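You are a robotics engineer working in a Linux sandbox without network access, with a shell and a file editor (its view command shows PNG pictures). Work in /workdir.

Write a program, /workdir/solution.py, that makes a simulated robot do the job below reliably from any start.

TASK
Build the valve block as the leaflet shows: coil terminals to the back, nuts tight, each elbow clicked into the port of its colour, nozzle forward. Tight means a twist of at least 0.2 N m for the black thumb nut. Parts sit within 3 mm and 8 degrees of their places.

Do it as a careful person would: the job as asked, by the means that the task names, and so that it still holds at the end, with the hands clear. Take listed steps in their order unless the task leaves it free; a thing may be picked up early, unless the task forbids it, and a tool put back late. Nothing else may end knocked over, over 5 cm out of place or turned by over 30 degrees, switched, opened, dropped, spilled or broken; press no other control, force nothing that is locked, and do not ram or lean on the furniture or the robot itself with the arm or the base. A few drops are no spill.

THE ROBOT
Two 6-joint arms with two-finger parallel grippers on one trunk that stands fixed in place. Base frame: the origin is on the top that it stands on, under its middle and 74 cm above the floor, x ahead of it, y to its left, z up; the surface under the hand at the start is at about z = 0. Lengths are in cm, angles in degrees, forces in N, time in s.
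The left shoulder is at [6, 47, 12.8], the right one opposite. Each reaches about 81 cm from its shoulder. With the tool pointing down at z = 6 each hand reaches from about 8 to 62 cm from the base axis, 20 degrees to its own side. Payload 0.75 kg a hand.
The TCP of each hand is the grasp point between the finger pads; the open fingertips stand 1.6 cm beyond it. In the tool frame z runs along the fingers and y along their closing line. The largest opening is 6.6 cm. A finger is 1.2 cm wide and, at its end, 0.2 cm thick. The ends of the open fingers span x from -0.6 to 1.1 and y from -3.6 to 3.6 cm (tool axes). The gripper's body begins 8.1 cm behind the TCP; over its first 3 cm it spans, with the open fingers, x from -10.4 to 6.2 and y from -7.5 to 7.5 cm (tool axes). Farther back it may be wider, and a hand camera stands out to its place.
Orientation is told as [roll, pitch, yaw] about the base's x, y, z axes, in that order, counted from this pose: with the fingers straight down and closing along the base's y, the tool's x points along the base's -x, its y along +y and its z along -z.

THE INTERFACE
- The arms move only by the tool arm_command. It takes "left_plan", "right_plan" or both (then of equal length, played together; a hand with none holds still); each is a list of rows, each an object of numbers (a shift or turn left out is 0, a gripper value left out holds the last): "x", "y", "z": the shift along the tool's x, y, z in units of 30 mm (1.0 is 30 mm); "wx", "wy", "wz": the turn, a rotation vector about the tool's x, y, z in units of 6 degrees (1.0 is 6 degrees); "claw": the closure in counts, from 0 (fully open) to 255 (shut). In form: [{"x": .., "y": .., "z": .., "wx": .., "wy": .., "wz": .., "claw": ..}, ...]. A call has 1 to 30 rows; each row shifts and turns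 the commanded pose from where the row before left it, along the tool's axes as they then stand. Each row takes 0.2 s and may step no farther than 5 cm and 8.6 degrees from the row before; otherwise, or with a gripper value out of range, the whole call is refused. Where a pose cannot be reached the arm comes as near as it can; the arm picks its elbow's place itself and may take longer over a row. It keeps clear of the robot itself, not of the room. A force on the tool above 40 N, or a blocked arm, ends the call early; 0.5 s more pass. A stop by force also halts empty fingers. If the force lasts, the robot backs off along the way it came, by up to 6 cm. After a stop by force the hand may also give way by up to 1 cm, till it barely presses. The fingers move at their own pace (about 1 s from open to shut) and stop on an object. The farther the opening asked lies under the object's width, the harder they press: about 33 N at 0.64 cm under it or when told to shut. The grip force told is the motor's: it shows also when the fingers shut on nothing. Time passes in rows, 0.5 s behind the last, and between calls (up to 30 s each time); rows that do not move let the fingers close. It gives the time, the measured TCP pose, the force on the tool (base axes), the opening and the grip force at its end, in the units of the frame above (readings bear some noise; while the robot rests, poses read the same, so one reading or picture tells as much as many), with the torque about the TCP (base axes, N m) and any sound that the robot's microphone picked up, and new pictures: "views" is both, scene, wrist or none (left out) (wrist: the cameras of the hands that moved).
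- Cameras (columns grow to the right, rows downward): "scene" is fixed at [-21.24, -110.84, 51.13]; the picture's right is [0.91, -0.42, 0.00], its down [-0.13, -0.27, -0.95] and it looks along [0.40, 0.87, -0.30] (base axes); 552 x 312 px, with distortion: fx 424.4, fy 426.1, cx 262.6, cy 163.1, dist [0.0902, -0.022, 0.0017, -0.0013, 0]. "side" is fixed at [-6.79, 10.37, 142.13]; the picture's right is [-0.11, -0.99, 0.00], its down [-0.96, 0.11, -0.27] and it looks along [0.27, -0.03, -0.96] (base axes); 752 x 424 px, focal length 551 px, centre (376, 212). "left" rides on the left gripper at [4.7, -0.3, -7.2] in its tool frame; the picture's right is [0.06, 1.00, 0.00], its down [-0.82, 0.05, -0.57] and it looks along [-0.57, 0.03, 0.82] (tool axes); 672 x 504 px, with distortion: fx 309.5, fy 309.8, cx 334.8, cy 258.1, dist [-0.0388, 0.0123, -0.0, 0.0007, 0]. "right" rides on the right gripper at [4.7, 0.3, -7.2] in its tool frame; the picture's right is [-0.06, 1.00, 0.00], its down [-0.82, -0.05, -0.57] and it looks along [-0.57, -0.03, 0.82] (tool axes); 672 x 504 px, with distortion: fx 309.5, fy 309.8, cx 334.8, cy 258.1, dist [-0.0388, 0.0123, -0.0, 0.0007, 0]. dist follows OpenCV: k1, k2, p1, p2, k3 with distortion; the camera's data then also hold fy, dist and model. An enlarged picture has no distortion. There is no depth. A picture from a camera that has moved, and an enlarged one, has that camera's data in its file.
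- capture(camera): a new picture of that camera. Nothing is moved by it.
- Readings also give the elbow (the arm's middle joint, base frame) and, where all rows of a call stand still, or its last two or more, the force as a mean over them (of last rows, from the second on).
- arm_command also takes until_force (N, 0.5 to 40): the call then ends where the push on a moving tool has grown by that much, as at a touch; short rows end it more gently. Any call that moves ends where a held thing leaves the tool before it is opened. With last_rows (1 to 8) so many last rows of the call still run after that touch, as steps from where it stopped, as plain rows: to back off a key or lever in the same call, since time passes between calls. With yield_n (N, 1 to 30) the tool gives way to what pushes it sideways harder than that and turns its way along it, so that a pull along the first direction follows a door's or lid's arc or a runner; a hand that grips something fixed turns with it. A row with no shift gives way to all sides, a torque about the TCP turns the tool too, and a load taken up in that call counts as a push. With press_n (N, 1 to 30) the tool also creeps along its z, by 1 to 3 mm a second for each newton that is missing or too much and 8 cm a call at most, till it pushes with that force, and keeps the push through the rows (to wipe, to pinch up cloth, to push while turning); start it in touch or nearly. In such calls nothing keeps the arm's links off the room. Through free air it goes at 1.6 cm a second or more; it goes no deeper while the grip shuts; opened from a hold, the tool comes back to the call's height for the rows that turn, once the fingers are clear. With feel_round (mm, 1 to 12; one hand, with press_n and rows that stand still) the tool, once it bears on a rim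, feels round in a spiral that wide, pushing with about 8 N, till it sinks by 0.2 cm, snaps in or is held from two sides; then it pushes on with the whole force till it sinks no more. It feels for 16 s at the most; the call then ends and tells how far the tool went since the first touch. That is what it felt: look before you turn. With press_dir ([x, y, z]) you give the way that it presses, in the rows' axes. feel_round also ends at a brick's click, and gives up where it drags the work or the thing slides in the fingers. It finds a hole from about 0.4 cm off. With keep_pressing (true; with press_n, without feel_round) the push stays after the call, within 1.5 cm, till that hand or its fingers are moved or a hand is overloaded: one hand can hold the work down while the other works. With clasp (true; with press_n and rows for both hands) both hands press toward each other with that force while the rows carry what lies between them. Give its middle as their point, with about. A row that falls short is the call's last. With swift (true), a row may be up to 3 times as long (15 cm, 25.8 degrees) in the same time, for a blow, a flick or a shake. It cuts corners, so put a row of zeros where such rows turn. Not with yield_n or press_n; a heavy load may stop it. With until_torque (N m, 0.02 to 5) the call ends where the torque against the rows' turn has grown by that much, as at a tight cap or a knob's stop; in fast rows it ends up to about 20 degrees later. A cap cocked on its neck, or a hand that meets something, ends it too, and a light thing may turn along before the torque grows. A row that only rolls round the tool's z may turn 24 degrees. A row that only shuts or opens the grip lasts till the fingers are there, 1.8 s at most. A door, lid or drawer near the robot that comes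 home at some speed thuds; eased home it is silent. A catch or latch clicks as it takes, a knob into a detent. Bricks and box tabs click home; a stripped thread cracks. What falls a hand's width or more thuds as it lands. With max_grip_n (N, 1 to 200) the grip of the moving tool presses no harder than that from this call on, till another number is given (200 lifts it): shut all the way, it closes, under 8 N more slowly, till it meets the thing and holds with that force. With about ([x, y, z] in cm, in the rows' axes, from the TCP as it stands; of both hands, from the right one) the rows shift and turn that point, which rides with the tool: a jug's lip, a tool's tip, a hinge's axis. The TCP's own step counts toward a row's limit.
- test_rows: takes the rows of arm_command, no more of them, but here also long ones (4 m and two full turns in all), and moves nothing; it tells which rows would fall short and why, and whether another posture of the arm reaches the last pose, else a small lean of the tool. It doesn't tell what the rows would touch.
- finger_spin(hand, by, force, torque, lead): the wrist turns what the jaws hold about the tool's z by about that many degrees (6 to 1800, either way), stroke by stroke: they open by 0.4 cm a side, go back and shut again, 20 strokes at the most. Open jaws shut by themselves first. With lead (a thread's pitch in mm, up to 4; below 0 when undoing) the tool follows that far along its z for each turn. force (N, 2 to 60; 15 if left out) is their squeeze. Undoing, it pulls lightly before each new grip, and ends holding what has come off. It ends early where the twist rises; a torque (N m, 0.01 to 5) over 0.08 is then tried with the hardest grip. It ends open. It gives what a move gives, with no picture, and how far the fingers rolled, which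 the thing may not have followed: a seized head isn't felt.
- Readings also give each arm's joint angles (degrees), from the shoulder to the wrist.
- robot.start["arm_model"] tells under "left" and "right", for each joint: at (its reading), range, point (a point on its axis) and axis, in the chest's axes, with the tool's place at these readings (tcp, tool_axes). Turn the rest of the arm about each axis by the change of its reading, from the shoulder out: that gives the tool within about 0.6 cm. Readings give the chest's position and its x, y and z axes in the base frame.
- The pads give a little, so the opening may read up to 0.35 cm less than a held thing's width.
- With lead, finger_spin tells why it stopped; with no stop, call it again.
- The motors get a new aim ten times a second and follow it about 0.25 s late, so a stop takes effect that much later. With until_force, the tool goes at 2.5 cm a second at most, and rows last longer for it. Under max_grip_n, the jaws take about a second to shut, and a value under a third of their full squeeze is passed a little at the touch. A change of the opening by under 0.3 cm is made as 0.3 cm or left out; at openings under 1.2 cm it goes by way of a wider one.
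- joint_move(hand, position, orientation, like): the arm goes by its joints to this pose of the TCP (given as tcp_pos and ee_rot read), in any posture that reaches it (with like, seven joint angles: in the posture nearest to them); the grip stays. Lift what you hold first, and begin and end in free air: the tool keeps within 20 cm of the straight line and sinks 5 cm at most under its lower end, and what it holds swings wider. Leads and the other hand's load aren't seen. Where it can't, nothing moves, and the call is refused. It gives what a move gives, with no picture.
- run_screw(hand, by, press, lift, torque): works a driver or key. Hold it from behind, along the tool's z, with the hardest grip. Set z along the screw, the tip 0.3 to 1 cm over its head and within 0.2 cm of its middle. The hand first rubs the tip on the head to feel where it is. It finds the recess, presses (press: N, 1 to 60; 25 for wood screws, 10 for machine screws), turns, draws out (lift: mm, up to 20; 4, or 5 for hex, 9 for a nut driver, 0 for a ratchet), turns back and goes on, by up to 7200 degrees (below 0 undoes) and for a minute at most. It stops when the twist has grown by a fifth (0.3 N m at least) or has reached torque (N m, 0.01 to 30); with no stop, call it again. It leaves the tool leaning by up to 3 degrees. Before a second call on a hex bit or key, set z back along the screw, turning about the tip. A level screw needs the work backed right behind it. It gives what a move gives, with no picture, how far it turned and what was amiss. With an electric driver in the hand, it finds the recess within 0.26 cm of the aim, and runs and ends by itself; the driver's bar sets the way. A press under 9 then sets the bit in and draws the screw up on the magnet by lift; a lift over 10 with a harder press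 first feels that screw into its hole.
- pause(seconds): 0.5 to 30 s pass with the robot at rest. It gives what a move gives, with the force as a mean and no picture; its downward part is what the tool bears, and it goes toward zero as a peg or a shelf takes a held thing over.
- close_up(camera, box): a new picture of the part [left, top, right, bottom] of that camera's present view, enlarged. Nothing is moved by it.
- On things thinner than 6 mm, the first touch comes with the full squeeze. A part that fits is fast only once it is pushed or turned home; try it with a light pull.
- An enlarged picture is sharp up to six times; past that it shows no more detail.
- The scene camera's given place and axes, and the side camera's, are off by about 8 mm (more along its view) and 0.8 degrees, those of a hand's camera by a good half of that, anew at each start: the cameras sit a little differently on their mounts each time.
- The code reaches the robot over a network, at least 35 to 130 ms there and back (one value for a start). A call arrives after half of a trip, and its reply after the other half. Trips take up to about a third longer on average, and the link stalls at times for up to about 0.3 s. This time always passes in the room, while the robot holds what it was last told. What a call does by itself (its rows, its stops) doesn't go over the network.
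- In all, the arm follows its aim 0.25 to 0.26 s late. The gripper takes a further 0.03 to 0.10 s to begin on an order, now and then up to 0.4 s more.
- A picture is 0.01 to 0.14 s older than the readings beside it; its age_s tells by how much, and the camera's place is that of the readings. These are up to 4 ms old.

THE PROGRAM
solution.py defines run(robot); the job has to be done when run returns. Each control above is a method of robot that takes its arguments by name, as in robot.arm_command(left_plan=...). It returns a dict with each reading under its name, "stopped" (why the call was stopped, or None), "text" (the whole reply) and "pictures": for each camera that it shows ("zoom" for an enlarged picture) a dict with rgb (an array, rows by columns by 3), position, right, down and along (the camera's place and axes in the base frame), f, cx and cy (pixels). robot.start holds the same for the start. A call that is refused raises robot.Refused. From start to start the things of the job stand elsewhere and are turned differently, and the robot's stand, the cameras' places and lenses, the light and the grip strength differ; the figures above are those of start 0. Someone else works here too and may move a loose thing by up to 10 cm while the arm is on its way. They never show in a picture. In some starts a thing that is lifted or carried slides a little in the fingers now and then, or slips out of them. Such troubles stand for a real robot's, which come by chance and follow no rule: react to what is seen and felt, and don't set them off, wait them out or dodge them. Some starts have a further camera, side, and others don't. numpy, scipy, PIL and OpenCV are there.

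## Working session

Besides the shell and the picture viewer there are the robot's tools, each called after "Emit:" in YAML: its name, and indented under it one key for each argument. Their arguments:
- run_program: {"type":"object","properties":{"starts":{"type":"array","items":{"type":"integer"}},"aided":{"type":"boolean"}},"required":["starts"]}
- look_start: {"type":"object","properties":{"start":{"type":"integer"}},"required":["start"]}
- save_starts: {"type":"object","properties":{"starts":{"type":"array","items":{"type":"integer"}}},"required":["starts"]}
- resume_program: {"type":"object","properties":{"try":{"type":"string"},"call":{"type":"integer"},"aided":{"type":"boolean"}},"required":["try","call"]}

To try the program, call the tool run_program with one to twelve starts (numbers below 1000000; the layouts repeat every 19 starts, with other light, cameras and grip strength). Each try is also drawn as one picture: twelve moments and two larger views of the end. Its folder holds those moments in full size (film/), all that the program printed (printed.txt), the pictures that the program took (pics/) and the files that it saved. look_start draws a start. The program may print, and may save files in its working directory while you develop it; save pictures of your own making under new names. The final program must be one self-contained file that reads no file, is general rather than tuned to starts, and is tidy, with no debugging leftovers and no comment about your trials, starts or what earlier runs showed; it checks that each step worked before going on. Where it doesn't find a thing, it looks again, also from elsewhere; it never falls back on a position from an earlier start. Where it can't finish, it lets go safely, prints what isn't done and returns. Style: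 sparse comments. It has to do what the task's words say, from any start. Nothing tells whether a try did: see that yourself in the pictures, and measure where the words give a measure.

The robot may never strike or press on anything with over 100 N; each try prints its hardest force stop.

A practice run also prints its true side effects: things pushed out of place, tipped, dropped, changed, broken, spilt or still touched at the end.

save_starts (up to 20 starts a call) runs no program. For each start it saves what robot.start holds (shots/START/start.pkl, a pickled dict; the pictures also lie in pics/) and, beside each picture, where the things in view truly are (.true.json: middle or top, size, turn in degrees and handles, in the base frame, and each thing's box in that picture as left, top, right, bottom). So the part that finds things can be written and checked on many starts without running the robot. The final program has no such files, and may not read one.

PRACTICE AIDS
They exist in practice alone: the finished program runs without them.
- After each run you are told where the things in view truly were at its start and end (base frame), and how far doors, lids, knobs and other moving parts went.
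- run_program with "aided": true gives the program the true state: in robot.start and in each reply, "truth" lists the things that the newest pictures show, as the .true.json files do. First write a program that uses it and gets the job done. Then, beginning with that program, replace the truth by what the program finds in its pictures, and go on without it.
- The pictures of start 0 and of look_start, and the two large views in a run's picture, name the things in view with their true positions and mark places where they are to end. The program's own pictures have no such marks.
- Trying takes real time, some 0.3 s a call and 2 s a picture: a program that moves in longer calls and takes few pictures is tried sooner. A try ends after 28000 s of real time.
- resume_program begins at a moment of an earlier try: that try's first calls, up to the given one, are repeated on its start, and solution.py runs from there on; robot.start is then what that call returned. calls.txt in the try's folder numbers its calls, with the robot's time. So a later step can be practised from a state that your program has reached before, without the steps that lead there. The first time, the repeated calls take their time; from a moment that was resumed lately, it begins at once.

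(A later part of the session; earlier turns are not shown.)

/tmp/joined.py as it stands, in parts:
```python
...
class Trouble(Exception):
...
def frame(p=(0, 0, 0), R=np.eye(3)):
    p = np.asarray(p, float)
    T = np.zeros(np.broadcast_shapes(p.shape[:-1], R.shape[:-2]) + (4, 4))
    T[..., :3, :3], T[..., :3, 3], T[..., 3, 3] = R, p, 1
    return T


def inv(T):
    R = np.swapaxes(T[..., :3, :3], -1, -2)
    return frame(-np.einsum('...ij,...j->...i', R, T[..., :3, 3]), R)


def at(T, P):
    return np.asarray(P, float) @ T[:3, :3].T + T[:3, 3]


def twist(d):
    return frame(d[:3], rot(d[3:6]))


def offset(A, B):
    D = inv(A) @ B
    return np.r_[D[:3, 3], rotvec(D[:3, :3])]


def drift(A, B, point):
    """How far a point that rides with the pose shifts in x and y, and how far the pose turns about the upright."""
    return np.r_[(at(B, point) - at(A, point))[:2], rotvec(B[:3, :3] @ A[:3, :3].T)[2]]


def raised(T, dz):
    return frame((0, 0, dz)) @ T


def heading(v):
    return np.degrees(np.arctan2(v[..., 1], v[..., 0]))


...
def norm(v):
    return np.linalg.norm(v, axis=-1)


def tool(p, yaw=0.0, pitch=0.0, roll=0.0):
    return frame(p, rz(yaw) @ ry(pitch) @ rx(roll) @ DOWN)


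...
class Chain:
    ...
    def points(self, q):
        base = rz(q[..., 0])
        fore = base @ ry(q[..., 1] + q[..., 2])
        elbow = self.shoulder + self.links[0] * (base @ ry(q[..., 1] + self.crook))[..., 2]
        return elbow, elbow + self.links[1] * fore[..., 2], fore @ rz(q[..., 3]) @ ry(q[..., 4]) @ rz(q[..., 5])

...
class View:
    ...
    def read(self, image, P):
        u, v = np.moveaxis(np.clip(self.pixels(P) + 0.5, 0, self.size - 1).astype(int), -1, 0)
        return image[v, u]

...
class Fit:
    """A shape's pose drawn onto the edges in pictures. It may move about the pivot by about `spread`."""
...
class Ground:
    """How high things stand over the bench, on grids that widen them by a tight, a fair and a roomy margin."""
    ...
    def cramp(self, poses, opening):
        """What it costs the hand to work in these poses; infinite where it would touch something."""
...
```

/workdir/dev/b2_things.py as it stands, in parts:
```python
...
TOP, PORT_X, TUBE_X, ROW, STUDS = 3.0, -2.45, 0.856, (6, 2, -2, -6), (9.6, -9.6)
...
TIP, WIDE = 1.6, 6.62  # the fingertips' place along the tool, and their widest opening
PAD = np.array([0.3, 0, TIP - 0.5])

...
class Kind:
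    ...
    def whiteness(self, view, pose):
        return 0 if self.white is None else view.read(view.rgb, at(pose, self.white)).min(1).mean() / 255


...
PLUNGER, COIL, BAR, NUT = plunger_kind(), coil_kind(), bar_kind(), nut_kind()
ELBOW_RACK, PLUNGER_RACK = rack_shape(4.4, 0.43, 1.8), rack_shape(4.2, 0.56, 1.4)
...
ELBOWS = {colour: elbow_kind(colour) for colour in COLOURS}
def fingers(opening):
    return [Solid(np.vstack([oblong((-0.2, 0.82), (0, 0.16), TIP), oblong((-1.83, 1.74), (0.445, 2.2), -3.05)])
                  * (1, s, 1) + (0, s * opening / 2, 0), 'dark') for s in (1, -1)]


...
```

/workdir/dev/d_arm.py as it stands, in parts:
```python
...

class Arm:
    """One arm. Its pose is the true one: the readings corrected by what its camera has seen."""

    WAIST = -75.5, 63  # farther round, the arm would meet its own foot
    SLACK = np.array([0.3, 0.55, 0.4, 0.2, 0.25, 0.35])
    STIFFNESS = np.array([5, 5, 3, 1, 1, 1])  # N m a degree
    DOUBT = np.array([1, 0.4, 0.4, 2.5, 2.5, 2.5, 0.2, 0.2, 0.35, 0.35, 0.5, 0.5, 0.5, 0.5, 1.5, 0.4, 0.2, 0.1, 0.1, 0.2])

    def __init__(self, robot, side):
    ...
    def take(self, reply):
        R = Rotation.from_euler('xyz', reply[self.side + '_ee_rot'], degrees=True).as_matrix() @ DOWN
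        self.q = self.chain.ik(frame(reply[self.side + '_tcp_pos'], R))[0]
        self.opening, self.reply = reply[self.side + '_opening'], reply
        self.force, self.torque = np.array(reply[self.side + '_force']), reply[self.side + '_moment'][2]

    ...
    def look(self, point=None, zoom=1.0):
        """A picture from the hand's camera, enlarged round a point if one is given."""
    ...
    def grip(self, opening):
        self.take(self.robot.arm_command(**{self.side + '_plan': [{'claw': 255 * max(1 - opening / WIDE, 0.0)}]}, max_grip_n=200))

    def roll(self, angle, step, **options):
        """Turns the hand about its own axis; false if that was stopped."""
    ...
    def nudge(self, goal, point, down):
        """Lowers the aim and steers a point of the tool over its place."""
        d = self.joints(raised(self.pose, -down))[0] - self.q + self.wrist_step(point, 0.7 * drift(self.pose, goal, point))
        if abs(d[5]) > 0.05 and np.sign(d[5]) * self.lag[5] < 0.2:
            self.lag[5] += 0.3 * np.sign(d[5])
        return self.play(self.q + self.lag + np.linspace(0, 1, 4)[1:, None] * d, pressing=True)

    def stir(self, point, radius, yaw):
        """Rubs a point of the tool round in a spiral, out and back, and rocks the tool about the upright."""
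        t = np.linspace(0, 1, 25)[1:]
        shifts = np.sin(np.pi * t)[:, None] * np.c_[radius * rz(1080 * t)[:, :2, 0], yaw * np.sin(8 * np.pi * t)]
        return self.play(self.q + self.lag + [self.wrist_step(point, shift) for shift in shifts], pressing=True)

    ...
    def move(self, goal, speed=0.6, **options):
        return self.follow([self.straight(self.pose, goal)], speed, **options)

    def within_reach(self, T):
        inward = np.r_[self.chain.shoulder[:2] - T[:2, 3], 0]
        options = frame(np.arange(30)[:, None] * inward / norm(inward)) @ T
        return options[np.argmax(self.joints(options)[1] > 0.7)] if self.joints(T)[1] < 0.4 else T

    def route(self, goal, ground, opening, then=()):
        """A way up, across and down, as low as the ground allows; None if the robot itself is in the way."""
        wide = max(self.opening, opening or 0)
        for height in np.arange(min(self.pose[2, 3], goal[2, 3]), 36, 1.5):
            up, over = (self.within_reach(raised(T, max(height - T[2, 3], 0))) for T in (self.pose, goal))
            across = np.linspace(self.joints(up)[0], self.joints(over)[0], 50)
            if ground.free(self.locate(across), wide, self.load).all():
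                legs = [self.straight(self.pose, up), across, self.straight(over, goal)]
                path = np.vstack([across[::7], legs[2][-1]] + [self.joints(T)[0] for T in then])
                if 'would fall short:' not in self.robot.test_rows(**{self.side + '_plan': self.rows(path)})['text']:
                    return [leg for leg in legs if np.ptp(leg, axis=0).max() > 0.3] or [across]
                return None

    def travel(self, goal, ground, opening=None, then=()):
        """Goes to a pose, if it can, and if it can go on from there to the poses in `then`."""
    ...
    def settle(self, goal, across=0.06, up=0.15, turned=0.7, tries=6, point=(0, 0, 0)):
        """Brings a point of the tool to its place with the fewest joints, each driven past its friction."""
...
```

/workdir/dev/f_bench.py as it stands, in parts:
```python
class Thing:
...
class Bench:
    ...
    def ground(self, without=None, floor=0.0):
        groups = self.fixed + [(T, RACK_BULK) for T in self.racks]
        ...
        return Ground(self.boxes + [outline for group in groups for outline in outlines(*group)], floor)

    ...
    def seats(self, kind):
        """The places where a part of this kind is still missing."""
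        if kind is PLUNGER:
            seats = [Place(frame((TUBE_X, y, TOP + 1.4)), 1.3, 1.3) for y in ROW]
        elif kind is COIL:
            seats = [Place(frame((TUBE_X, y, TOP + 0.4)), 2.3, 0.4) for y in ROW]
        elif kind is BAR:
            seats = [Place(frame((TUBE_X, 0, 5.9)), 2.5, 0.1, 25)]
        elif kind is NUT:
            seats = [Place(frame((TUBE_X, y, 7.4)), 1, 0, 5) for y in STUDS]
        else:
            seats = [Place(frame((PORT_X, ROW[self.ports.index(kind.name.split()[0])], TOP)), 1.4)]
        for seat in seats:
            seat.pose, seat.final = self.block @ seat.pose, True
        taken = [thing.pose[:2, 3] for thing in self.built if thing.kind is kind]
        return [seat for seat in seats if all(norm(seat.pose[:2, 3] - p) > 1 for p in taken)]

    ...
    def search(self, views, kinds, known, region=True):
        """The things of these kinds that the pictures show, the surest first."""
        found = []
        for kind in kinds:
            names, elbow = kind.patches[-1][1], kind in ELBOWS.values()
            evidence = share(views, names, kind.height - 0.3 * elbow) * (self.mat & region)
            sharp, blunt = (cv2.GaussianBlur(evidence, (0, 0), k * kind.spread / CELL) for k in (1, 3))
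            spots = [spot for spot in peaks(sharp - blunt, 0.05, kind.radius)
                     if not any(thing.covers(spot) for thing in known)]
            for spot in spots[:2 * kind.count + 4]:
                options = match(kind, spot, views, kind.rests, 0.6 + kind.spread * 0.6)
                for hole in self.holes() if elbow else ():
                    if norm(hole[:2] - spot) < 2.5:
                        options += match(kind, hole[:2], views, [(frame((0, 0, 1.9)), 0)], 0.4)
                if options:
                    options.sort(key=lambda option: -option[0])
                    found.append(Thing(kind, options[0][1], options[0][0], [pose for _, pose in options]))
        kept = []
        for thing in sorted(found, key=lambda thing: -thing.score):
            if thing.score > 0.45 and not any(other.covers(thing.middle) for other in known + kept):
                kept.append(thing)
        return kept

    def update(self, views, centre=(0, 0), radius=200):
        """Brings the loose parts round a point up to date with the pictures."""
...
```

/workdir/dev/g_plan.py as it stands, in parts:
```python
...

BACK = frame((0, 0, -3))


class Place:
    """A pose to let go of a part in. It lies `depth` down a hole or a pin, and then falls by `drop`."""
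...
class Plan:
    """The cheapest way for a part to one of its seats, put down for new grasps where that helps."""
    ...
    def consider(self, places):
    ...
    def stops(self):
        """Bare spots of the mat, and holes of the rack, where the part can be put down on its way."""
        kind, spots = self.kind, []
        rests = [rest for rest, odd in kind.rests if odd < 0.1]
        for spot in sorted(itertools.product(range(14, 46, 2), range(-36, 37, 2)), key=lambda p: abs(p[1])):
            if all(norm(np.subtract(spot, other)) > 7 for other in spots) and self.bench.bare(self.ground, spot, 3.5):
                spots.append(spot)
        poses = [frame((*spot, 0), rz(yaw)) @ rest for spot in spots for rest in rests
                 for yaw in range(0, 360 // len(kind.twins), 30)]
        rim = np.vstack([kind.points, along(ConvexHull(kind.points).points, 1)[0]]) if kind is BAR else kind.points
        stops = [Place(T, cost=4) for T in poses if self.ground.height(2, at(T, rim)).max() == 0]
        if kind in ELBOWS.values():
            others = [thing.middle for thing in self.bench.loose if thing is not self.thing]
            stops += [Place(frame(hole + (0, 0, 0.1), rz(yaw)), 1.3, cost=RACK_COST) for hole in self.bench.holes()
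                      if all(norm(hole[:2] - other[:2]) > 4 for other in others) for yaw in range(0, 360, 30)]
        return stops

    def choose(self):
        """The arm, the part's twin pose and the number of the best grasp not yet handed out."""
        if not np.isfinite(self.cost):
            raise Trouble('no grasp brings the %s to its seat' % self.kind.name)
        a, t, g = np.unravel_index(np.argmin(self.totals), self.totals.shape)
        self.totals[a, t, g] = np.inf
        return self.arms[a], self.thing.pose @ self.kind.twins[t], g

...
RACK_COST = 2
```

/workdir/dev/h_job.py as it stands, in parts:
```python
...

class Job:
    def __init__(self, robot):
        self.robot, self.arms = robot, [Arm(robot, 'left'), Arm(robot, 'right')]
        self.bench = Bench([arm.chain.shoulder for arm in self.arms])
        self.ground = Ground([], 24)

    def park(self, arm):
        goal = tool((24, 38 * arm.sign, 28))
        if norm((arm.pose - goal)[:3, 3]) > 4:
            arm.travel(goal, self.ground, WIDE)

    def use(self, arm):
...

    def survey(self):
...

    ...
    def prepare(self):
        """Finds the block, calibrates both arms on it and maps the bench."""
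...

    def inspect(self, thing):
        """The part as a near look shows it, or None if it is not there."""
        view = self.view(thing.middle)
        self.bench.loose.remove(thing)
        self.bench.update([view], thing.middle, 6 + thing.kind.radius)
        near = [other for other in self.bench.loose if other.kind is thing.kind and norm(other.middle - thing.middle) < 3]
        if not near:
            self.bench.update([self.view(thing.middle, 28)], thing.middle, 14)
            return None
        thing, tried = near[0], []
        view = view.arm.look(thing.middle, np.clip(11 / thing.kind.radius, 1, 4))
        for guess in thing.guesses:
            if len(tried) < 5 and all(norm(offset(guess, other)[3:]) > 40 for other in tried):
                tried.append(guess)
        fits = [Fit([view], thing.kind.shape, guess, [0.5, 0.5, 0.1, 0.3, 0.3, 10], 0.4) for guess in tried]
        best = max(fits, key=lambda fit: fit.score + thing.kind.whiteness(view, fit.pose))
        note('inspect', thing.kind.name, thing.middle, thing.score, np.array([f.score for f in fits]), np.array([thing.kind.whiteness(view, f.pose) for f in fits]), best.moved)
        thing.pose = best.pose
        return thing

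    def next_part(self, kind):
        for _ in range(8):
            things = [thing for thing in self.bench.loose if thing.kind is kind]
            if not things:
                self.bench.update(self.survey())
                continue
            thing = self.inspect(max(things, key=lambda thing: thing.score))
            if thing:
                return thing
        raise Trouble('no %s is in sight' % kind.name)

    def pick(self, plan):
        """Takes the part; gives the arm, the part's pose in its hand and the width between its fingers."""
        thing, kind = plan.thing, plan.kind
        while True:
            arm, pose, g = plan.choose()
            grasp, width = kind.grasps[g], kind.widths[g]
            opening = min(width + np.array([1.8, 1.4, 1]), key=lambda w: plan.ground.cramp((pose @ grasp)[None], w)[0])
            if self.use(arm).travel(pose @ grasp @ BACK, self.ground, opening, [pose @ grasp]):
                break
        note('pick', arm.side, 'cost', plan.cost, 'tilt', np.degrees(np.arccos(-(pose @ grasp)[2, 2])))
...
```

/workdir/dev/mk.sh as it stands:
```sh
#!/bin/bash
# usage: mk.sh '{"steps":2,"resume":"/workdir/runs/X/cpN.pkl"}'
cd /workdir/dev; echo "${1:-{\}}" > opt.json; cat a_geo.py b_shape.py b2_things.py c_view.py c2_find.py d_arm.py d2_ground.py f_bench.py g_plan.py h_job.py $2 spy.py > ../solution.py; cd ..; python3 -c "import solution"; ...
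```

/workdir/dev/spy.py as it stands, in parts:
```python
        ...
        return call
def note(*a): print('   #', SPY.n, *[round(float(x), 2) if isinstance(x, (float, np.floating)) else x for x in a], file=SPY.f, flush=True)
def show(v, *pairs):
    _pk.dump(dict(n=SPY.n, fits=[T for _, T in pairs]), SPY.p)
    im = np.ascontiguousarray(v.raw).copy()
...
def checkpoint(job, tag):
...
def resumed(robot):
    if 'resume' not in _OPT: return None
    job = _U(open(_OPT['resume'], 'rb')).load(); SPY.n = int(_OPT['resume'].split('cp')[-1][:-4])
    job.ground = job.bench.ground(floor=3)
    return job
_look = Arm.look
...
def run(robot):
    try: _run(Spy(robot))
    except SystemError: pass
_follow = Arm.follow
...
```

```bash
cd /workdir/dev; python3 - <<'E'
s=open('h_job.py').read()
a=s.index("    def inspect(self")
s=s[:a]+'''    def inspect(self, thing):
        """The part as a near look shows it, or None if it is not there."""
        view, kind = self.view(thing.middle), thing.kind
        self.bench.loose.remove(thing)
        self.bench.update([view], thing.middle, 6 + kind.radius)
        near = [other for other in self.bench.loose if other.kind is kind and norm(other.middle - thing.middle) < 3]
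        if not near:
            note('gone', kind.name, thing.middle); show(view)
            self.bench.update([self.view(thing.middle, 28)], thing.middle, 14)
            return None
        thing, tried = near[0], []
        view = view.arm.look(thing.middle, np.clip(11 / kind.radius, 1, 4))
        for score, guess in thing.guesses:
            if len(tried) < 5 and all(norm(offset(guess, other)[3:]) > 40 for _, other in tried):
                tried.append((score, guess))
        fits = [(score, Fit([view], kind.shape, guess, [0.5, 0.5, 0.1, 0.3, 0.3, 10], 0.4)) for score, guess in tried]
        _, best = max(fits, key=lambda pair: 2 * pair[0] + pair[1].score + kind.whiteness(view, pair[1].pose))
        note('inspect', kind.name, thing.middle, np.array([(s, f.score, kind.whiteness(view, f.pose)) for s, f in fits]).T.tolist().__repr__() if 0 else ' '.join('%.2f/%.2f/%.1f' % (s, f.score, kind.whiteness(view, f.pose)) for s, f in fits), best.moved); show(view, (kind.shape, best.pose))
        thing.pose = best.pose
        return thing

    def next_part(self, kind):
        def promise(thing):
            return thing.score - 0.2 * sum(norm(thing.middle - spot) < 2 for spot in self.tried)

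        surveys = 0
        for _ in range(10):
            things = [thing for thing in self.bench.loose if thing.kind is kind]
            if things:
                thing = self.inspect(max(things, key=promise))
                if thing:
                    self.tried.append(thing.middle)
                    return thing
            elif surveys < 2:
                surveys += 1
                self.bench.update(self.survey())
        raise Trouble('no %s is in sight' % kind.name)

    def pick(self, plan):
        thing, kind = plan.thing, plan.kind
        for arm, pose, grasp, width in plan.grasps():
            opening = min(width + np.array([1.8, 1.4, 1]), key=lambda w: plan.ground.cramp((pose @ grasp)[None], w)[0])
            if self.use(arm).travel(pose @ grasp @ BACK, self.ground, opening, [pose @ grasp]):
                break
        note('pick', arm.side, 'cost', plan.cost, 'tilt', np.degrees(np.arccos(-(pose @ grasp)[2, 2])), 'width', width, opening)
        view = arm.look(at(pose, kind.middle), np.clip(6 / kind.radius, 1, 4))
        fit = Fit([view], kind.shape, pose, [0.4, 0.4, 0.2, 0.3, 0.3, 5], 0.6)
        note('hover', fit.score, fit.moved); show(view, (kind.shape, fit.pose))
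        if fit.score < 0.3:
            raise Trouble('the %s is not where it was' % kind.name)
        goal = fit.pose @ grasp
        near = goal @ frame((0, 0, at(inv(grasp), kind.points)[:, 2].min().clip(0, TIP) - TIP - 0.3))
        arm.move(near)
        arm.settle(near, 0.15, 0.25, 1.5, 3, PAD)
        arm.move(goal, 0.3)
        arm.settle(goal, 0.2, 0.15, 1.5, 2, PAD)
        miss = offset(goal, arm.pose)
        arm.grip(0)
        note('gripped', miss, arm.opening, width, arm.force)
        if not -0.5 < arm.opening - width < 0.3:
            arm.grip(opening)
            arm.move(arm.pose @ BACK)
            raise Trouble('the fingers did not get the %s' % kind.name)
        self.bench.loose.remove(thing)
        arm.load = Load(kind, inv(grasp @ twist(miss * (1, 0, 1, 0, 1, 0))), width)
        arm.move(arm.within_reach(raised(arm.pose, 3)))
        self.sight_load(arm)
        return arm

    def sight_load(self, arm):
        """Finds how the part lies between the fingers."""
        arm.check_grip()
        kind, hold = arm.load.kind, arm.load.hold
        view = arm.look(at(arm.pose @ hold, kind.middle), np.clip(5 / kind.radius, 1, 4))
        fit = Fit([view], kind.shape, view.hand @ hold, [0.3, 0.03, 0.2, 0.5, 3, 0.5], 0.3, view.hand @ frame(PAD))
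        note('in hand', fit.score, fit.moved); show(view, (kind.shape, fit.pose))
        if fit.score > 0.25:
            arm.load.hold = inv(view.hand) @ fit.pose

    def sight_place(self, arm, place, pose):
        """The pose for the part, as the camera sees the block or the rack from here."""
        view = arm.look()
        things = self.bench.built + self.bench.loose + [Thing(arm.load.kind, view.hand @ arm.load.hold)]
        view.screens += [(thing.pose, solid) for thing in things for solid in thing.kind.shape.solids]
        shape, T = (self.bench.shape, self.bench.block) if place.final else (ELBOW_RACK, self.bench.racks[0])
        fit = Fit([view], shape, T, [0.15, 0.15, 0.1, 0.3, 0.3, 0.5], 0.3, frame(pose[:3, 3]))
        note('target', fit.score, fit.count, fit.moved); show(view, (shape, fit.pose), (arm.load.kind.shape, view.hand @ arm.load.hold))
        return fit.pose @ inv(T) @ pose if fit.score > 0.4 else pose

    def put(self, arm, plan):
        load, kind = arm.load, plan.kind
        for place, pose in plan.destinations(arm):
            if arm.travel(raised(pose, place.depth + 1.5) @ inv(load.hold), self.ground, then=[pose @ inv(load.hold)]):
                break
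        self.sight_load(arm)
        aim = self.thread(arm, place, pose) if place.depth else pose
        if place.final and kind is NUT:
            self.tighten(arm, aim[:2, 3])
        elif place.final and kind in ELBOWS.values():
            self.click(arm)
        elif not place.depth:
            arm.move(pose @ inv(load.hold))
        if place.depth:
            arm.push(2)
        arm.release()
        view = arm.look(at(pose, kind.middle), 1.5)
        fit = Fit([view], kind.shape, raised(aim, -place.drop), [0.05, 0.05, 0.3, 1, 1, 3], 0.5)
        note('left', fit.score, fit.moved); show(view, (kind.shape, fit.pose))
        (self.bench.built if place.final else self.bench.loose).append(Thing(kind, raised(pose, -place.drop)))

    def thread(self, arm, place, pose):
        """Gets the part into its hole or onto its pin, with a new look for each try."""
        for _ in range(3):
            aim = self.sight_place(arm, place, pose)
            if self.insert(arm, aim @ inv(arm.load.hold), place.depth):
                return aim
            arm.push(0)
            arm.move(raised(pose, place.depth + 1.5) @ inv(arm.load.hold), 0.3)
            self.sight_load(arm)
        raise Trouble('the %s does not go in' % arm.load.kind.name)

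    def insert(self, arm, goal, depth):
        """Lowers the part into or onto its seat. Where it bears on the rim, it is rubbed round till it sinks."""
        def height():
            return at(arm.pose, point)[2] - at(goal, point)[2]

        kind = arm.load.kind
        point = at(arm.load.hold, (0, 0, kind.points[:, 2].min()))
        arm.settle(raised(goal, height()), 0.3, 0.5, 1.5, 1, point)
        arm.move(raised(goal, depth + 0.7), 0.3)
        idle = np.clip(arm.force[2], -1, 4)
        arm.nudge(goal, point, height() - depth - 0.3)
        inside, stalls, log = False, 0, []
        for _ in range(30):
            start, push = height(), (12 if inside else 6) + stalls / 3
            arm.nudge(goal, point, np.clip((push + idle - arm.force[2]) * arm.give, -0.3, height() + 0.5))
            arm.check_grip()
            log.append('%d: %.1f %.1f %.2f %.1f F%.0f;' % (stalls, *drift(goal, arm.pose, point) * (10, 10, 1), (height() - depth) * 10, arm.force[2] - idle))
            bearing = arm.force[2] - idle > 0.6 * push
            if height() < (0.4 if bearing and kind in ELBOWS.values() else 0.2):
                note('INSERTED', *log, height())
                return True
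            if not inside and height() < depth - 0.35:
                inside, goal = True, frame((*drift(goal, arm.pose, point)[:2], 0)) @ goal
            if bearing and height() > start - 0.2:
                stalls += 1
                if stalls > 6:
                    break
                radius = 0.06 * stalls + 0.04
                arm.stir(point, radius, 6 * radius * (kind is BAR))
        note('STUCK', *log)
        return False

    def click(self, arm):
        for force in 14, 20, 25, 29, 32, 34, 35:
            arm.push(force)
            note('push', force, arm.force, arm.pose[:3, 3])
            if 'snap' in arm.reply['text'] or 'click' in arm.reply['text']:
                return
        raise Trouble('the %s does not click in' % arm.load.kind.name)

    def tighten(self, arm, stud):
        """Turns the nut down, stroke by stroke, till it withstands the torque twice."""
        def centre(tolerance):
            goal = tool((*stud, NUT_GRIP), heading(-arm.pose[:, 0])) @ frame((0, 0, -PAD[2]))
            arm.settle(goal, tolerance, tolerance, 2, 4, PAD)

        torque, bearing, (first, last) = 0.26, False, arm.limits[5]
        for _ in range(16):
            start = arm.q[5]
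            arm.roll(*((115, 4) if bearing else (last - start, 12)), until_torque=torque)
            stopped = arm.reply['stopped'] or ''
            note('stroke', arm.q[5] - start, arm.torque, arm.opening, arm.pose[:3, 3] - (*stud, NUT_GRIP + PAD[2]), stopped[30:70])
            if bearing and 'torque' in stopped and arm.q[5] - start < 45:
                return
            if stopped and 'torque' not in stopped:
                torque = max(torque - 0.025, 0.21)
            bearing = bool(stopped)
            arm.push(0)
            arm.grip(4)
            centre(0.4)
            arm.roll((0 if bearing else first) - arm.q[5], 23)
            centre(0.2)
            arm.grip(0)
        raise Trouble('the nut does not get tight')

    def advance(self, kind):
        """Takes a part to its seat, or to where it can be grasped better."""
        plan = Plan(self.arms, self.bench, self.next_part(kind), self.bench.seats(kind))
        self.ground = self.bench.ground(floor=3)
        self.put(self.pick(plan), plan)
        self.ground = self.bench.ground(floor=3)

    def recover(self):
        for arm in self.arms:
            if arm.load is not None:
                if arm.holding:
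                    raise SystemError
                arm.load, spot = None, arm.pose[:3, 3] * (1, 1, 0)
                arm.grip(3)
                self.bench.update([self.view(spot, 28)], spot, 14)

    def build(self):
        for kinds in [PLUNGER], [COIL], [BAR], [NUT], list(ELBOWS.values()):
            troubles = 0
            for _ in range(30):
                missing = [kind for kind in kinds if self.bench.seats(kind)]
                if not missing or troubles > 4:
                    break
                checkpoint(self, missing[troubles % len(missing)].name)
                try:
                    self.advance(missing[troubles % len(missing)])
                except Trouble as trouble:
                    troubles += 1
                    note('TROUBLE', trouble)
                    self.recover()
            if missing:
                print('NOT DONE', [kind.name for kind in missing])
                if kinds[0] is BAR:
                    self.bench.built += [Thing(NUT, seat.pose) for seat in self.bench.seats(NUT)]
        for arm in self.arms:
            self.park(arm)


def run(robot):
    job = resumed(robot)
    if job is None:
        job = Job(robot)
        job.prepare()
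    job.build()
'''
s=s.replace("self.ground = Ground([], 24)","self.ground, self.tried = Ground([], 24), []")
s=s.replace("\n\n\nclass Job:","\nNUT_GRIP = 7.85  # pads at this height hold the knob all the way down the thread\n\n\nclass Job:")
open('h_job.py','w').write(s)

s=open('d_arm.py').read()
s=s.replace('''class Arm:''','''class Load:
    """A part between the fingers; `hold` is its pose in the hand."""

    def __init__(self, kind, hold, width):
        self.kind, self.hold, self.width = kind, hold, width


class Arm:''')
s=s.replace("""self.take(self.robot.arm_command(**{self.side + '_plan': [{'claw': 255 * max(1 - opening / WIDE, 0.0)}]}, max_grip_n=200))
""","""self.take(self.robot.arm_command(**{self.side + '_plan': [{'claw': 255 * max(1 - opening / WIDE, 0.0)}]}))

    @property
    def holding(self):
        return self.load is not None and self.opening > 0.6 * self.load.width

    def check_grip(self):
        if not self.holding:
            raise Trouble('the %s slipped out of the fingers' % self.load.kind.name)

    def release(self):
        self.grip(self.load.width + 0.4)
        self.load = None
        self.move(self.pose @ BACK)
""")
s=s.replace("        wide = max(self.opening, opening or 0)\n","        wide, load = max(self.opening, opening or 0), self.load and at(self.load.hold, self.load.kind.points)\n").replace("wide, self.load).all()","wide, load).all()")
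open('d_arm.py','w').write(s)

s=open('g_plan.py').read()
a=s.index("    def choose(self")
s=s[:a]+'''    def grasps(self):
        """The best grasps, in turn: the arm, the part's twin pose, the hand's pose on it and the width."""
        totals = self.totals.copy()
        for _ in range(12):
            a, t, g = best = np.unravel_index(np.argmin(totals), totals.shape)
            if np.isfinite(totals[best]):
                totals[best] = np.inf
                yield self.arms[a], self.thing.pose @ self.kind.twins[t], self.kind.grasps[g], self.kind.widths[g]
        raise Trouble('no grasp brings the %s to its seat' % self.kind.name)

    def destinations(self, arm):
        """The best places for the part as it lies in the hand, in turn, and its pose at each."""
        for wider in False, True:
            if wider:
                self.consider(self.seats + self.stops())
            costs = self.costs(self.places, inv(arm.load.hold)[None], np.array([arm.load.width]))
            costs = costs[self.arms.index(arm), ..., 0] + self.values[:, None].clip(max=99)
            for _ in range(8):
                i, t = best = np.unravel_index(np.argmin(costs), costs.shape)
                if np.isfinite(costs[best]):
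                    costs[best] = np.inf
                    yield self.places[i], self.places[i].pose @ self.kind.twins[t]
        raise Trouble('there is nowhere to put the %s' % self.kind.name)
'''
s=s.replace("cost=RACK_COST","cost=2").replace("BACK = frame((0, 0, -3))\n\n\n","")
open('g_plan.py','w').write(s)
s=open('b2_things.py').read()
s=s.replace("PAD = np.array([0.3, 0, TIP - 0.5])","PAD, BACK = np.array([0.3, 0, TIP - 0.5]), frame((0, 0, -3))")
open('b2_things.py','w').write(s)
s=open('f_bench.py').read()
s=s.replace("found.append(Thing(kind, options[0][1], options[0][0], [pose for _, pose in options]))","found.append(Thing(kind, options[0][1], options[0][0], options))")
s=s.replace("Place(frame((TUBE_X, y, 7.4)), 1, 0, 5)","Place(frame((TUBE_X, y, 7.4)), 1, 0.7, 5)")
open('f_bench.py','w').write(s)
s=open('spy.py').read()
s=s.replace("    job.ground = job.bench.ground(floor=3)\n    return job","    job.ground = job.bench.ground(floor=3); job.tried = getattr(job, 'tried', [])\n    for a in job.arms: a.reply = robot.start\n    return job")
s=s.replace("    except SystemError: pass","    except SystemError as e: print('halted at', SPY.n, e)")
s=s.replace("""def note(*a): print(""","""def note(*a):
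    if a[0] in ('TROUBLE', 'STUCK', 'gone'): print(SPY.n, *[str(x)[:70] for x in a[:2]])
    print(""")
open('spy.py','w').write(s)
E
./mk.sh '{}'
```

```text
(no output)
```

Emit:
run_program:
  starts: [0,7,9,10]

```text
start 0: the program ran to its end; ended at 1314 s after 850 calls; force stops 0; side effects: none; picture: runs/033_start0/film.png
truly, at the start (base frame, cm): valve plunger middle [29.2, 14.9, 1.4], turned 38.0 degrees; valve coil middle [49.2, -6.2, 1.4], turned -152.0 degrees; valve plunger middle [48.5, 14.1, 1.4], turned -91.0 degrees; valve coil middle [55.4, 30.0, 1.4], turned 125.0 degrees; valve plunger middle [29.8, 37.2, 1.4], turned -23.0 degrees; valve coil middle [35.8, 22.6, 1.4], turned -157.0 degrees; valve plunger middle [17.1, 24.6, 1.4], turned 27.0 degrees; valve coil middle [38.7, 38.6, 1.4], turned -12.0 degrees; clamp bar middle [30.1, -8.4, 0.5], turned -101.0 degrees; red hose elbow middle [62.5, -23.8, 0.8], turned 105.0 degrees; yellow hose elbow middle [57.6, -23.6, 0.8], turned 4.0 degrees; green hose elbow middle [49.3, -12.8, 0.8], turned -136.0 degrees; blue hose elbow middle [53.6, -31.9, 0.8], turned -179.0 degrees; black thumb nut middle [49.4, 7.1, 0.8], turned -166.0 degrees; black thumb nut middle [40.1, -23.9, 0.8], turned -166.0 degrees; air manifold middle [41.4, 0.0, 4.6], turned -90.0 degrees
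truly, at the end (base frame, cm): valve plunger middle [29.2, 14.9, 1.4], turned 38.0 degrees; valve coil middle [42.1, -2.0, 4.4], turned -92.0 degrees; valve plunger middle [48.5, 14.1, 1.4], turned -91.0 degrees; valve coil middle [42.1, 6.0, 4.4], turned -89.0 degrees; valve coil middle [42.1, 2.0, 4.4], turned -90.0 degrees; valve coil middle [42.1, -6.0, 4.4], turned -88.0 degrees; clamp bar middle [41.8, 0.0, 6.2], turned -90.0 degrees; red hose elbow middle [37.8, 6.0, 3.3], turned -90.0 degrees; yellow hose elbow middle [37.8, 2.0, 3.3], turned -90.0 degrees; green hose elbow middle [37.8, -2.0, 3.3], turned -90.0 degrees; blue hose elbow middle [37.8, -6.0, 3.3], turned -90.0 degrees; black thumb nut middle [41.9, 9.6, 7.4], turned -7.0 degrees; black thumb nut middle [41.9, -9.6, 7.5], turned -176.0 degrees
161 TROUBLE no view of the point [-4. -4.  1.]
161 TROUBLE no view of the point [-4. -4.  1.]
161 TROUBLE no view of the point [-4. -4.  1.]
161 TROUBLE no view of the point [-4. -4.  1.]
161 TROUBLE no view of the point [-4. -4.  1.]
NOT DONE ['plunger']
206 TROUBLE the coil slipped out of the fingers

start 7: the program ran to its end; ended at 1298 s after 903 calls; force stops 0; side effects: none; picture: runs/033_start7/film.png
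truly, at the start (base frame, cm): valve plunger middle [43.6, 8.8, 1.4], turned -122.0 degrees; valve coil middle [42.9, -1.4, 1.4], turned -153.0 degrees; valve plunger middle [21.8, 25.5, 1.4], turned -55.0 degrees; valve coil middle [28.3, 20.1, 1.4], turned -168.0 degrees; valve plunger middle [22.5, 12.9, 1.4], turned -66.0 degrees; valve coil middle [12.6, 8.8, 1.4], turned -46.0 degrees; valve plunger middle [23.1, 7.6, 1.4], turned -22.0 degrees; valve coil middle [18.9, 34.1, 1.4], turned 19.0 degrees; clamp bar middle [19.0, -3.3, 0.5], turned -93.0 degrees; red hose elbow middle [10.9, -29.0, 0.8], turned -144.0 degrees; yellow hose elbow middle [28.8, -36.7, 0.8], turned 16.0 degrees; green hose elbow middle [43.8, -35.9, 0.8], turned 144.0 degrees; blue hose elbow middle [25.2, -19.0, 0.8], turned -113.0 degrees; black thumb nut middle [32.7, -17.8, 0.8], turned -169.0 degrees; black thumb nut middle [24.1, -5.4, 0.8], turned 104.0 degrees; air manifold middle [31.4, 0.0, 4.6], turned -90.0 degrees
truly, at the end (base frame, cm): valve plunger middle [31.9, 2.0, 4.4], turned 12.0 degrees; valve coil middle [32.1, -2.0, 4.4], turned -91.0 degrees; valve plunger middle [31.9, -6.0, 4.4], turned -34.0 degrees; valve coil middle [32.1, 6.0, 4.4], turned -90.0 degrees; valve plunger middle [31.9, 6.0, 4.4], turned -27.0 degrees; valve coil middle [32.1, 2.0, 4.4], turned -90.0 degrees; valve plunger middle [31.9, -2.1, 4.4], turned 13.0 degrees; valve coil middle [32.1, -6.0, 4.4], turned -90.0 degrees; clamp bar middle [31.9, 0.0, 6.2], turned -90.0 degrees; red hose elbow middle [27.8, 6.0, 3.3], turned -91.0 degrees; yellow hose elbow middle [27.8, 2.0, 3.3], turned -90.0 degrees; green hose elbow middle [27.8, -2.0, 3.3], turned -90.0 degrees; blue hose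 elbow middle [27.8, -6.0, 3.3], turned -90.0 degrees; black thumb nut middle [31.9, -9.6, 7.4], turned -74.0 degrees; black thumb nut middle [31.9, 9.6, 7.5], turned 96.0 degrees; air fitting middle [48.2, 52.2, 1.2], turned -94.0 degrees
254 TROUBLE the plunger is not where it was
258 TROUBLE no grasp brings the plunger to its seat

start 9: the program crashed; ended at 283 s after 218 calls; force stops 4, the hardest at 47 N; side effects: none; picture: runs/033_start9/film.png
truly, at the start (base frame, cm): valve plunger middle [2.3, 20.7, 1.4], turned 7.0 degrees; valve coil middle [26.8, 11.0, 1.4], turned -29.0 degrees; valve plunger middle [9.1, 16.0, 1.4], turned 90.0 degrees; valve coil middle [36.4, 25.6, 1.4], turned 123.0 degrees; valve plunger middle [17.0, -7.6, 1.4], turned 126.0 degrees; valve coil middle [14.6, 17.4, 1.4], turned 71.0 degrees; valve plunger middle [6.1, -4.8, 1.4], turned 133.0 degrees; valve coil middle [23.4, 20.0, 1.4], turned 61.0 degrees; clamp bar middle [12.8, 0.6, 0.5], turned -88.0 degrees; red hose elbow middle [22.2, -47.1, 0.8], turned -86.0 degrees; yellow hose elbow middle [36.6, -16.0, 0.8], turned -39.0 degrees; green hose elbow middle [21.3, -22.1, 0.8], turned -21.0 degrees; blue hose elbow middle [48.5, -38.3, 0.8], turned 162.0 degrees; black thumb nut middle [20.8, -39.5, 0.8], turned 97.0 degrees; black thumb nut middle [6.5, -11.5, 0.8], turned -88.0 degrees; air manifold middle [26.4, -5.0, 4.6], turned -90.0 degrees
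truly, at the end (base frame, cm): valve plunger middle [26.9, 1.0, 4.4], turned -27.0 degrees; valve coil middle [26.8, 11.0, 1.4], turned -29.0 degrees; valve plunger middle [9.2, 15.8, 1.4], turned 85.0 degrees; valve coil middle [36.4, 25.6, 1.4], turned 123.0 degrees; valve plunger middle [26.9, -11.0, 4.4], turned 78.0 degrees; valve coil middle [23.7, 15.5, 1.4], turned 73.0 degrees; valve plunger middle [6.1, -4.8, 1.4], turned 133.0 degrees; valve coil middle [23.4, 20.0, 1.4], turned 61.0 degrees; clamp bar middle [12.8, 0.6, 0.5], turned -88.0 degrees; red hose elbow middle [22.2, -47.1, 0.8], turned -86.0 degrees; yellow hose elbow middle [36.6, -16.0, 0.8], turned -39.0 degrees; green hose elbow middle [21.3, -22.1, 0.8], turned -21.0 degrees; blue hose elbow middle [48.5, -38.3, 0.8], turned 162.0 degrees; black thumb nut middle [20.8, -39.5, 0.8], turned 97.0 degrees; black thumb nut middle [6.5, -11.5, 0.8], turned -88.0 degrees; air manifold middle [26.4, -5.0, 4.6], turned -90.0 degrees
100 TROUBLE the fingers did not get the plunger
147 TROUBLE the fingers did not get the plunger
Traceback (most recent call last):
  File "solution.py", line 1523, in run
    try: _run(Spy(robot))
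         ~~~~^^^^^^^^^^^^
  File "solution.py", line 1462, in run
    job.build()
    ~~~~~~~~~^^
  File "solution.py", line 1444, in build
    self.advance(missing[troubles % len(missing)])
    ~~~~~~~~~~~~^^^^^^^^^^^^^^^^^^^^^^^^^^^^^^^^^^
  File "solution.py", line 1423, in advance
    self.put(self.pick(plan), plan)
    ~~~~~~~~^^^^^^^^^^^^^^^^^^^^^^^
  File "solution.py", line 1328, in put
    aim = self.thread(arm, place, pose) if place.depth else pose
          ~~~~~~~~~~~^^^^^^^^^^^^^^^^^^
  File "solution.py", line 1347, in thread
    if self.insert(arm, aim @ inv(arm.load.hold), place.depth):
       ~~~~~~~~~~~^^^^^^^^^^^^^^^^^^^^^^^^^^^^^^^^^^^^^^^^^^^^
  File "solution.py", line 1361, in insert
    arm.settle(raised(goal, height()), 0.3, 0.5, 1.5, 1, point)
    ~~~~~~~~~~^^^^^^^^^^^^^^^^^^^^^^^^^^^^^^^^^^^^^^^^^^^^^^^^^
  File "solution.py", line 862, in settle
    self.play(np.tile(self.q + np.where(d != 0, d + np.sign(d) * self.SLACK, 0.6 * self.lag), (2, 1)))
    ~~~~~~~~~^^^^^^^^^^^^^^^^^^^^^^^^^^^^^^^^^^^^^^^^^^^^^^^^^^^^^^^^^^^^^^^^^^^^^^^^^^^^^^^^^^^^^^^^^
  File "solution.py", line 1534, in play
    r = _play(self, *a, **k)
  File "solution.py", line 727, in play
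    self.take(self.robot.arm_command(**{self.side + '_plan': rows}, **options))
              ~~~~~~~~~~~~~~~~~~~~~~^^^^^^^^^^^^^^^^^^^^^^^^^^^^^^^^^^^^^^^^^^
  File "solution.py", line 1475, in call
    r = getattr(s.robot, name)(**k); s.n += 1
Refused: row 1 steps farther than a row can; nothing moved

start 10: the program ran to its end; ended at 1287 s after 899 calls; force stops 0; side effects: none; picture: runs/033_start10/film.png
truly, at the start (base frame, cm): valve plunger middle [32.3, 33.2, 1.4], turned 101.0 degrees; valve coil middle [31.7, 15.4, 1.4], turned -104.0 degrees; valve plunger middle [12.2, 21.3, 1.4], turned 122.0 degrees; valve coil middle [26.5, 21.1, 1.4], turned -59.0 degrees; valve plunger middle [40.9, -4.7, 1.4], turned 154.0 degrees; valve coil middle [16.0, 14.4, 1.4], turned -80.0 degrees; valve plunger middle [26.1, 35.9, 1.4], turned -141.0 degrees; valve coil middle [5.5, 25.4, 1.4], turned -103.0 degrees; clamp bar middle [15.5, -0.4, 0.5], turned -68.0 degrees; red hose elbow middle [45.2, -19.7, 0.8], turned -100.0 degrees; yellow hose elbow middle [13.1, -15.9, 0.8], turned 1.0 degrees; green hose elbow middle [29.5, -27.0, 0.8], turned -73.0 degrees; blue hose elbow middle [47.0, -37.4, 0.8], turned -89.0 degrees; black thumb nut middle [29.8, -16.5, 0.8], turned -163.0 degrees; black thumb nut middle [14.2, -30.9, 0.8], turned 45.0 degrees; air manifold middle [31.4, 0.0, 4.6], turned -90.0 degrees
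truly, at the end (base frame, cm): valve plunger middle [31.8, -2.0, 4.4], turned 105.0 degrees; valve coil middle [32.1, -2.1, 4.4], turned -90.0 degrees; valve plunger middle [31.9, 6.0, 4.4], turned 102.0 degrees; valve coil middle [32.1, 2.0, 4.4], turned -90.0 degrees; valve coil middle [32.2, -6.0, 4.4], turned -90.0 degrees; valve plunger middle [31.9, 2.0, 4.4], turned -141.0 degrees; valve coil middle [32.1, 6.0, 4.4], turned -90.0 degrees; clamp bar middle [31.9, 0.0, 6.2], turned -90.0 degrees; red hose elbow middle [27.8, 6.0, 3.3], turned -90.0 degrees; yellow hose elbow middle [27.8, 2.0, 3.3], turned -90.0 degrees; green hose elbow middle [27.8, -2.0, 3.3], turned -90.0 degrees; blue hose elbow middle [27.8, -6.0, 3.3], turned -89.0 degrees; black thumb nut middle [31.9, -9.6, 7.4], turned -30.0 degrees; black thumb nut middle [31.9, 9.6, 7.5], turned 101.0 degrees; hex bolt middle [51.5, -51.7, 0.9], turned -89.0 degrees; hex bolt middle [56.0, -51.6, 0.9], turned -89.0 degrees
```

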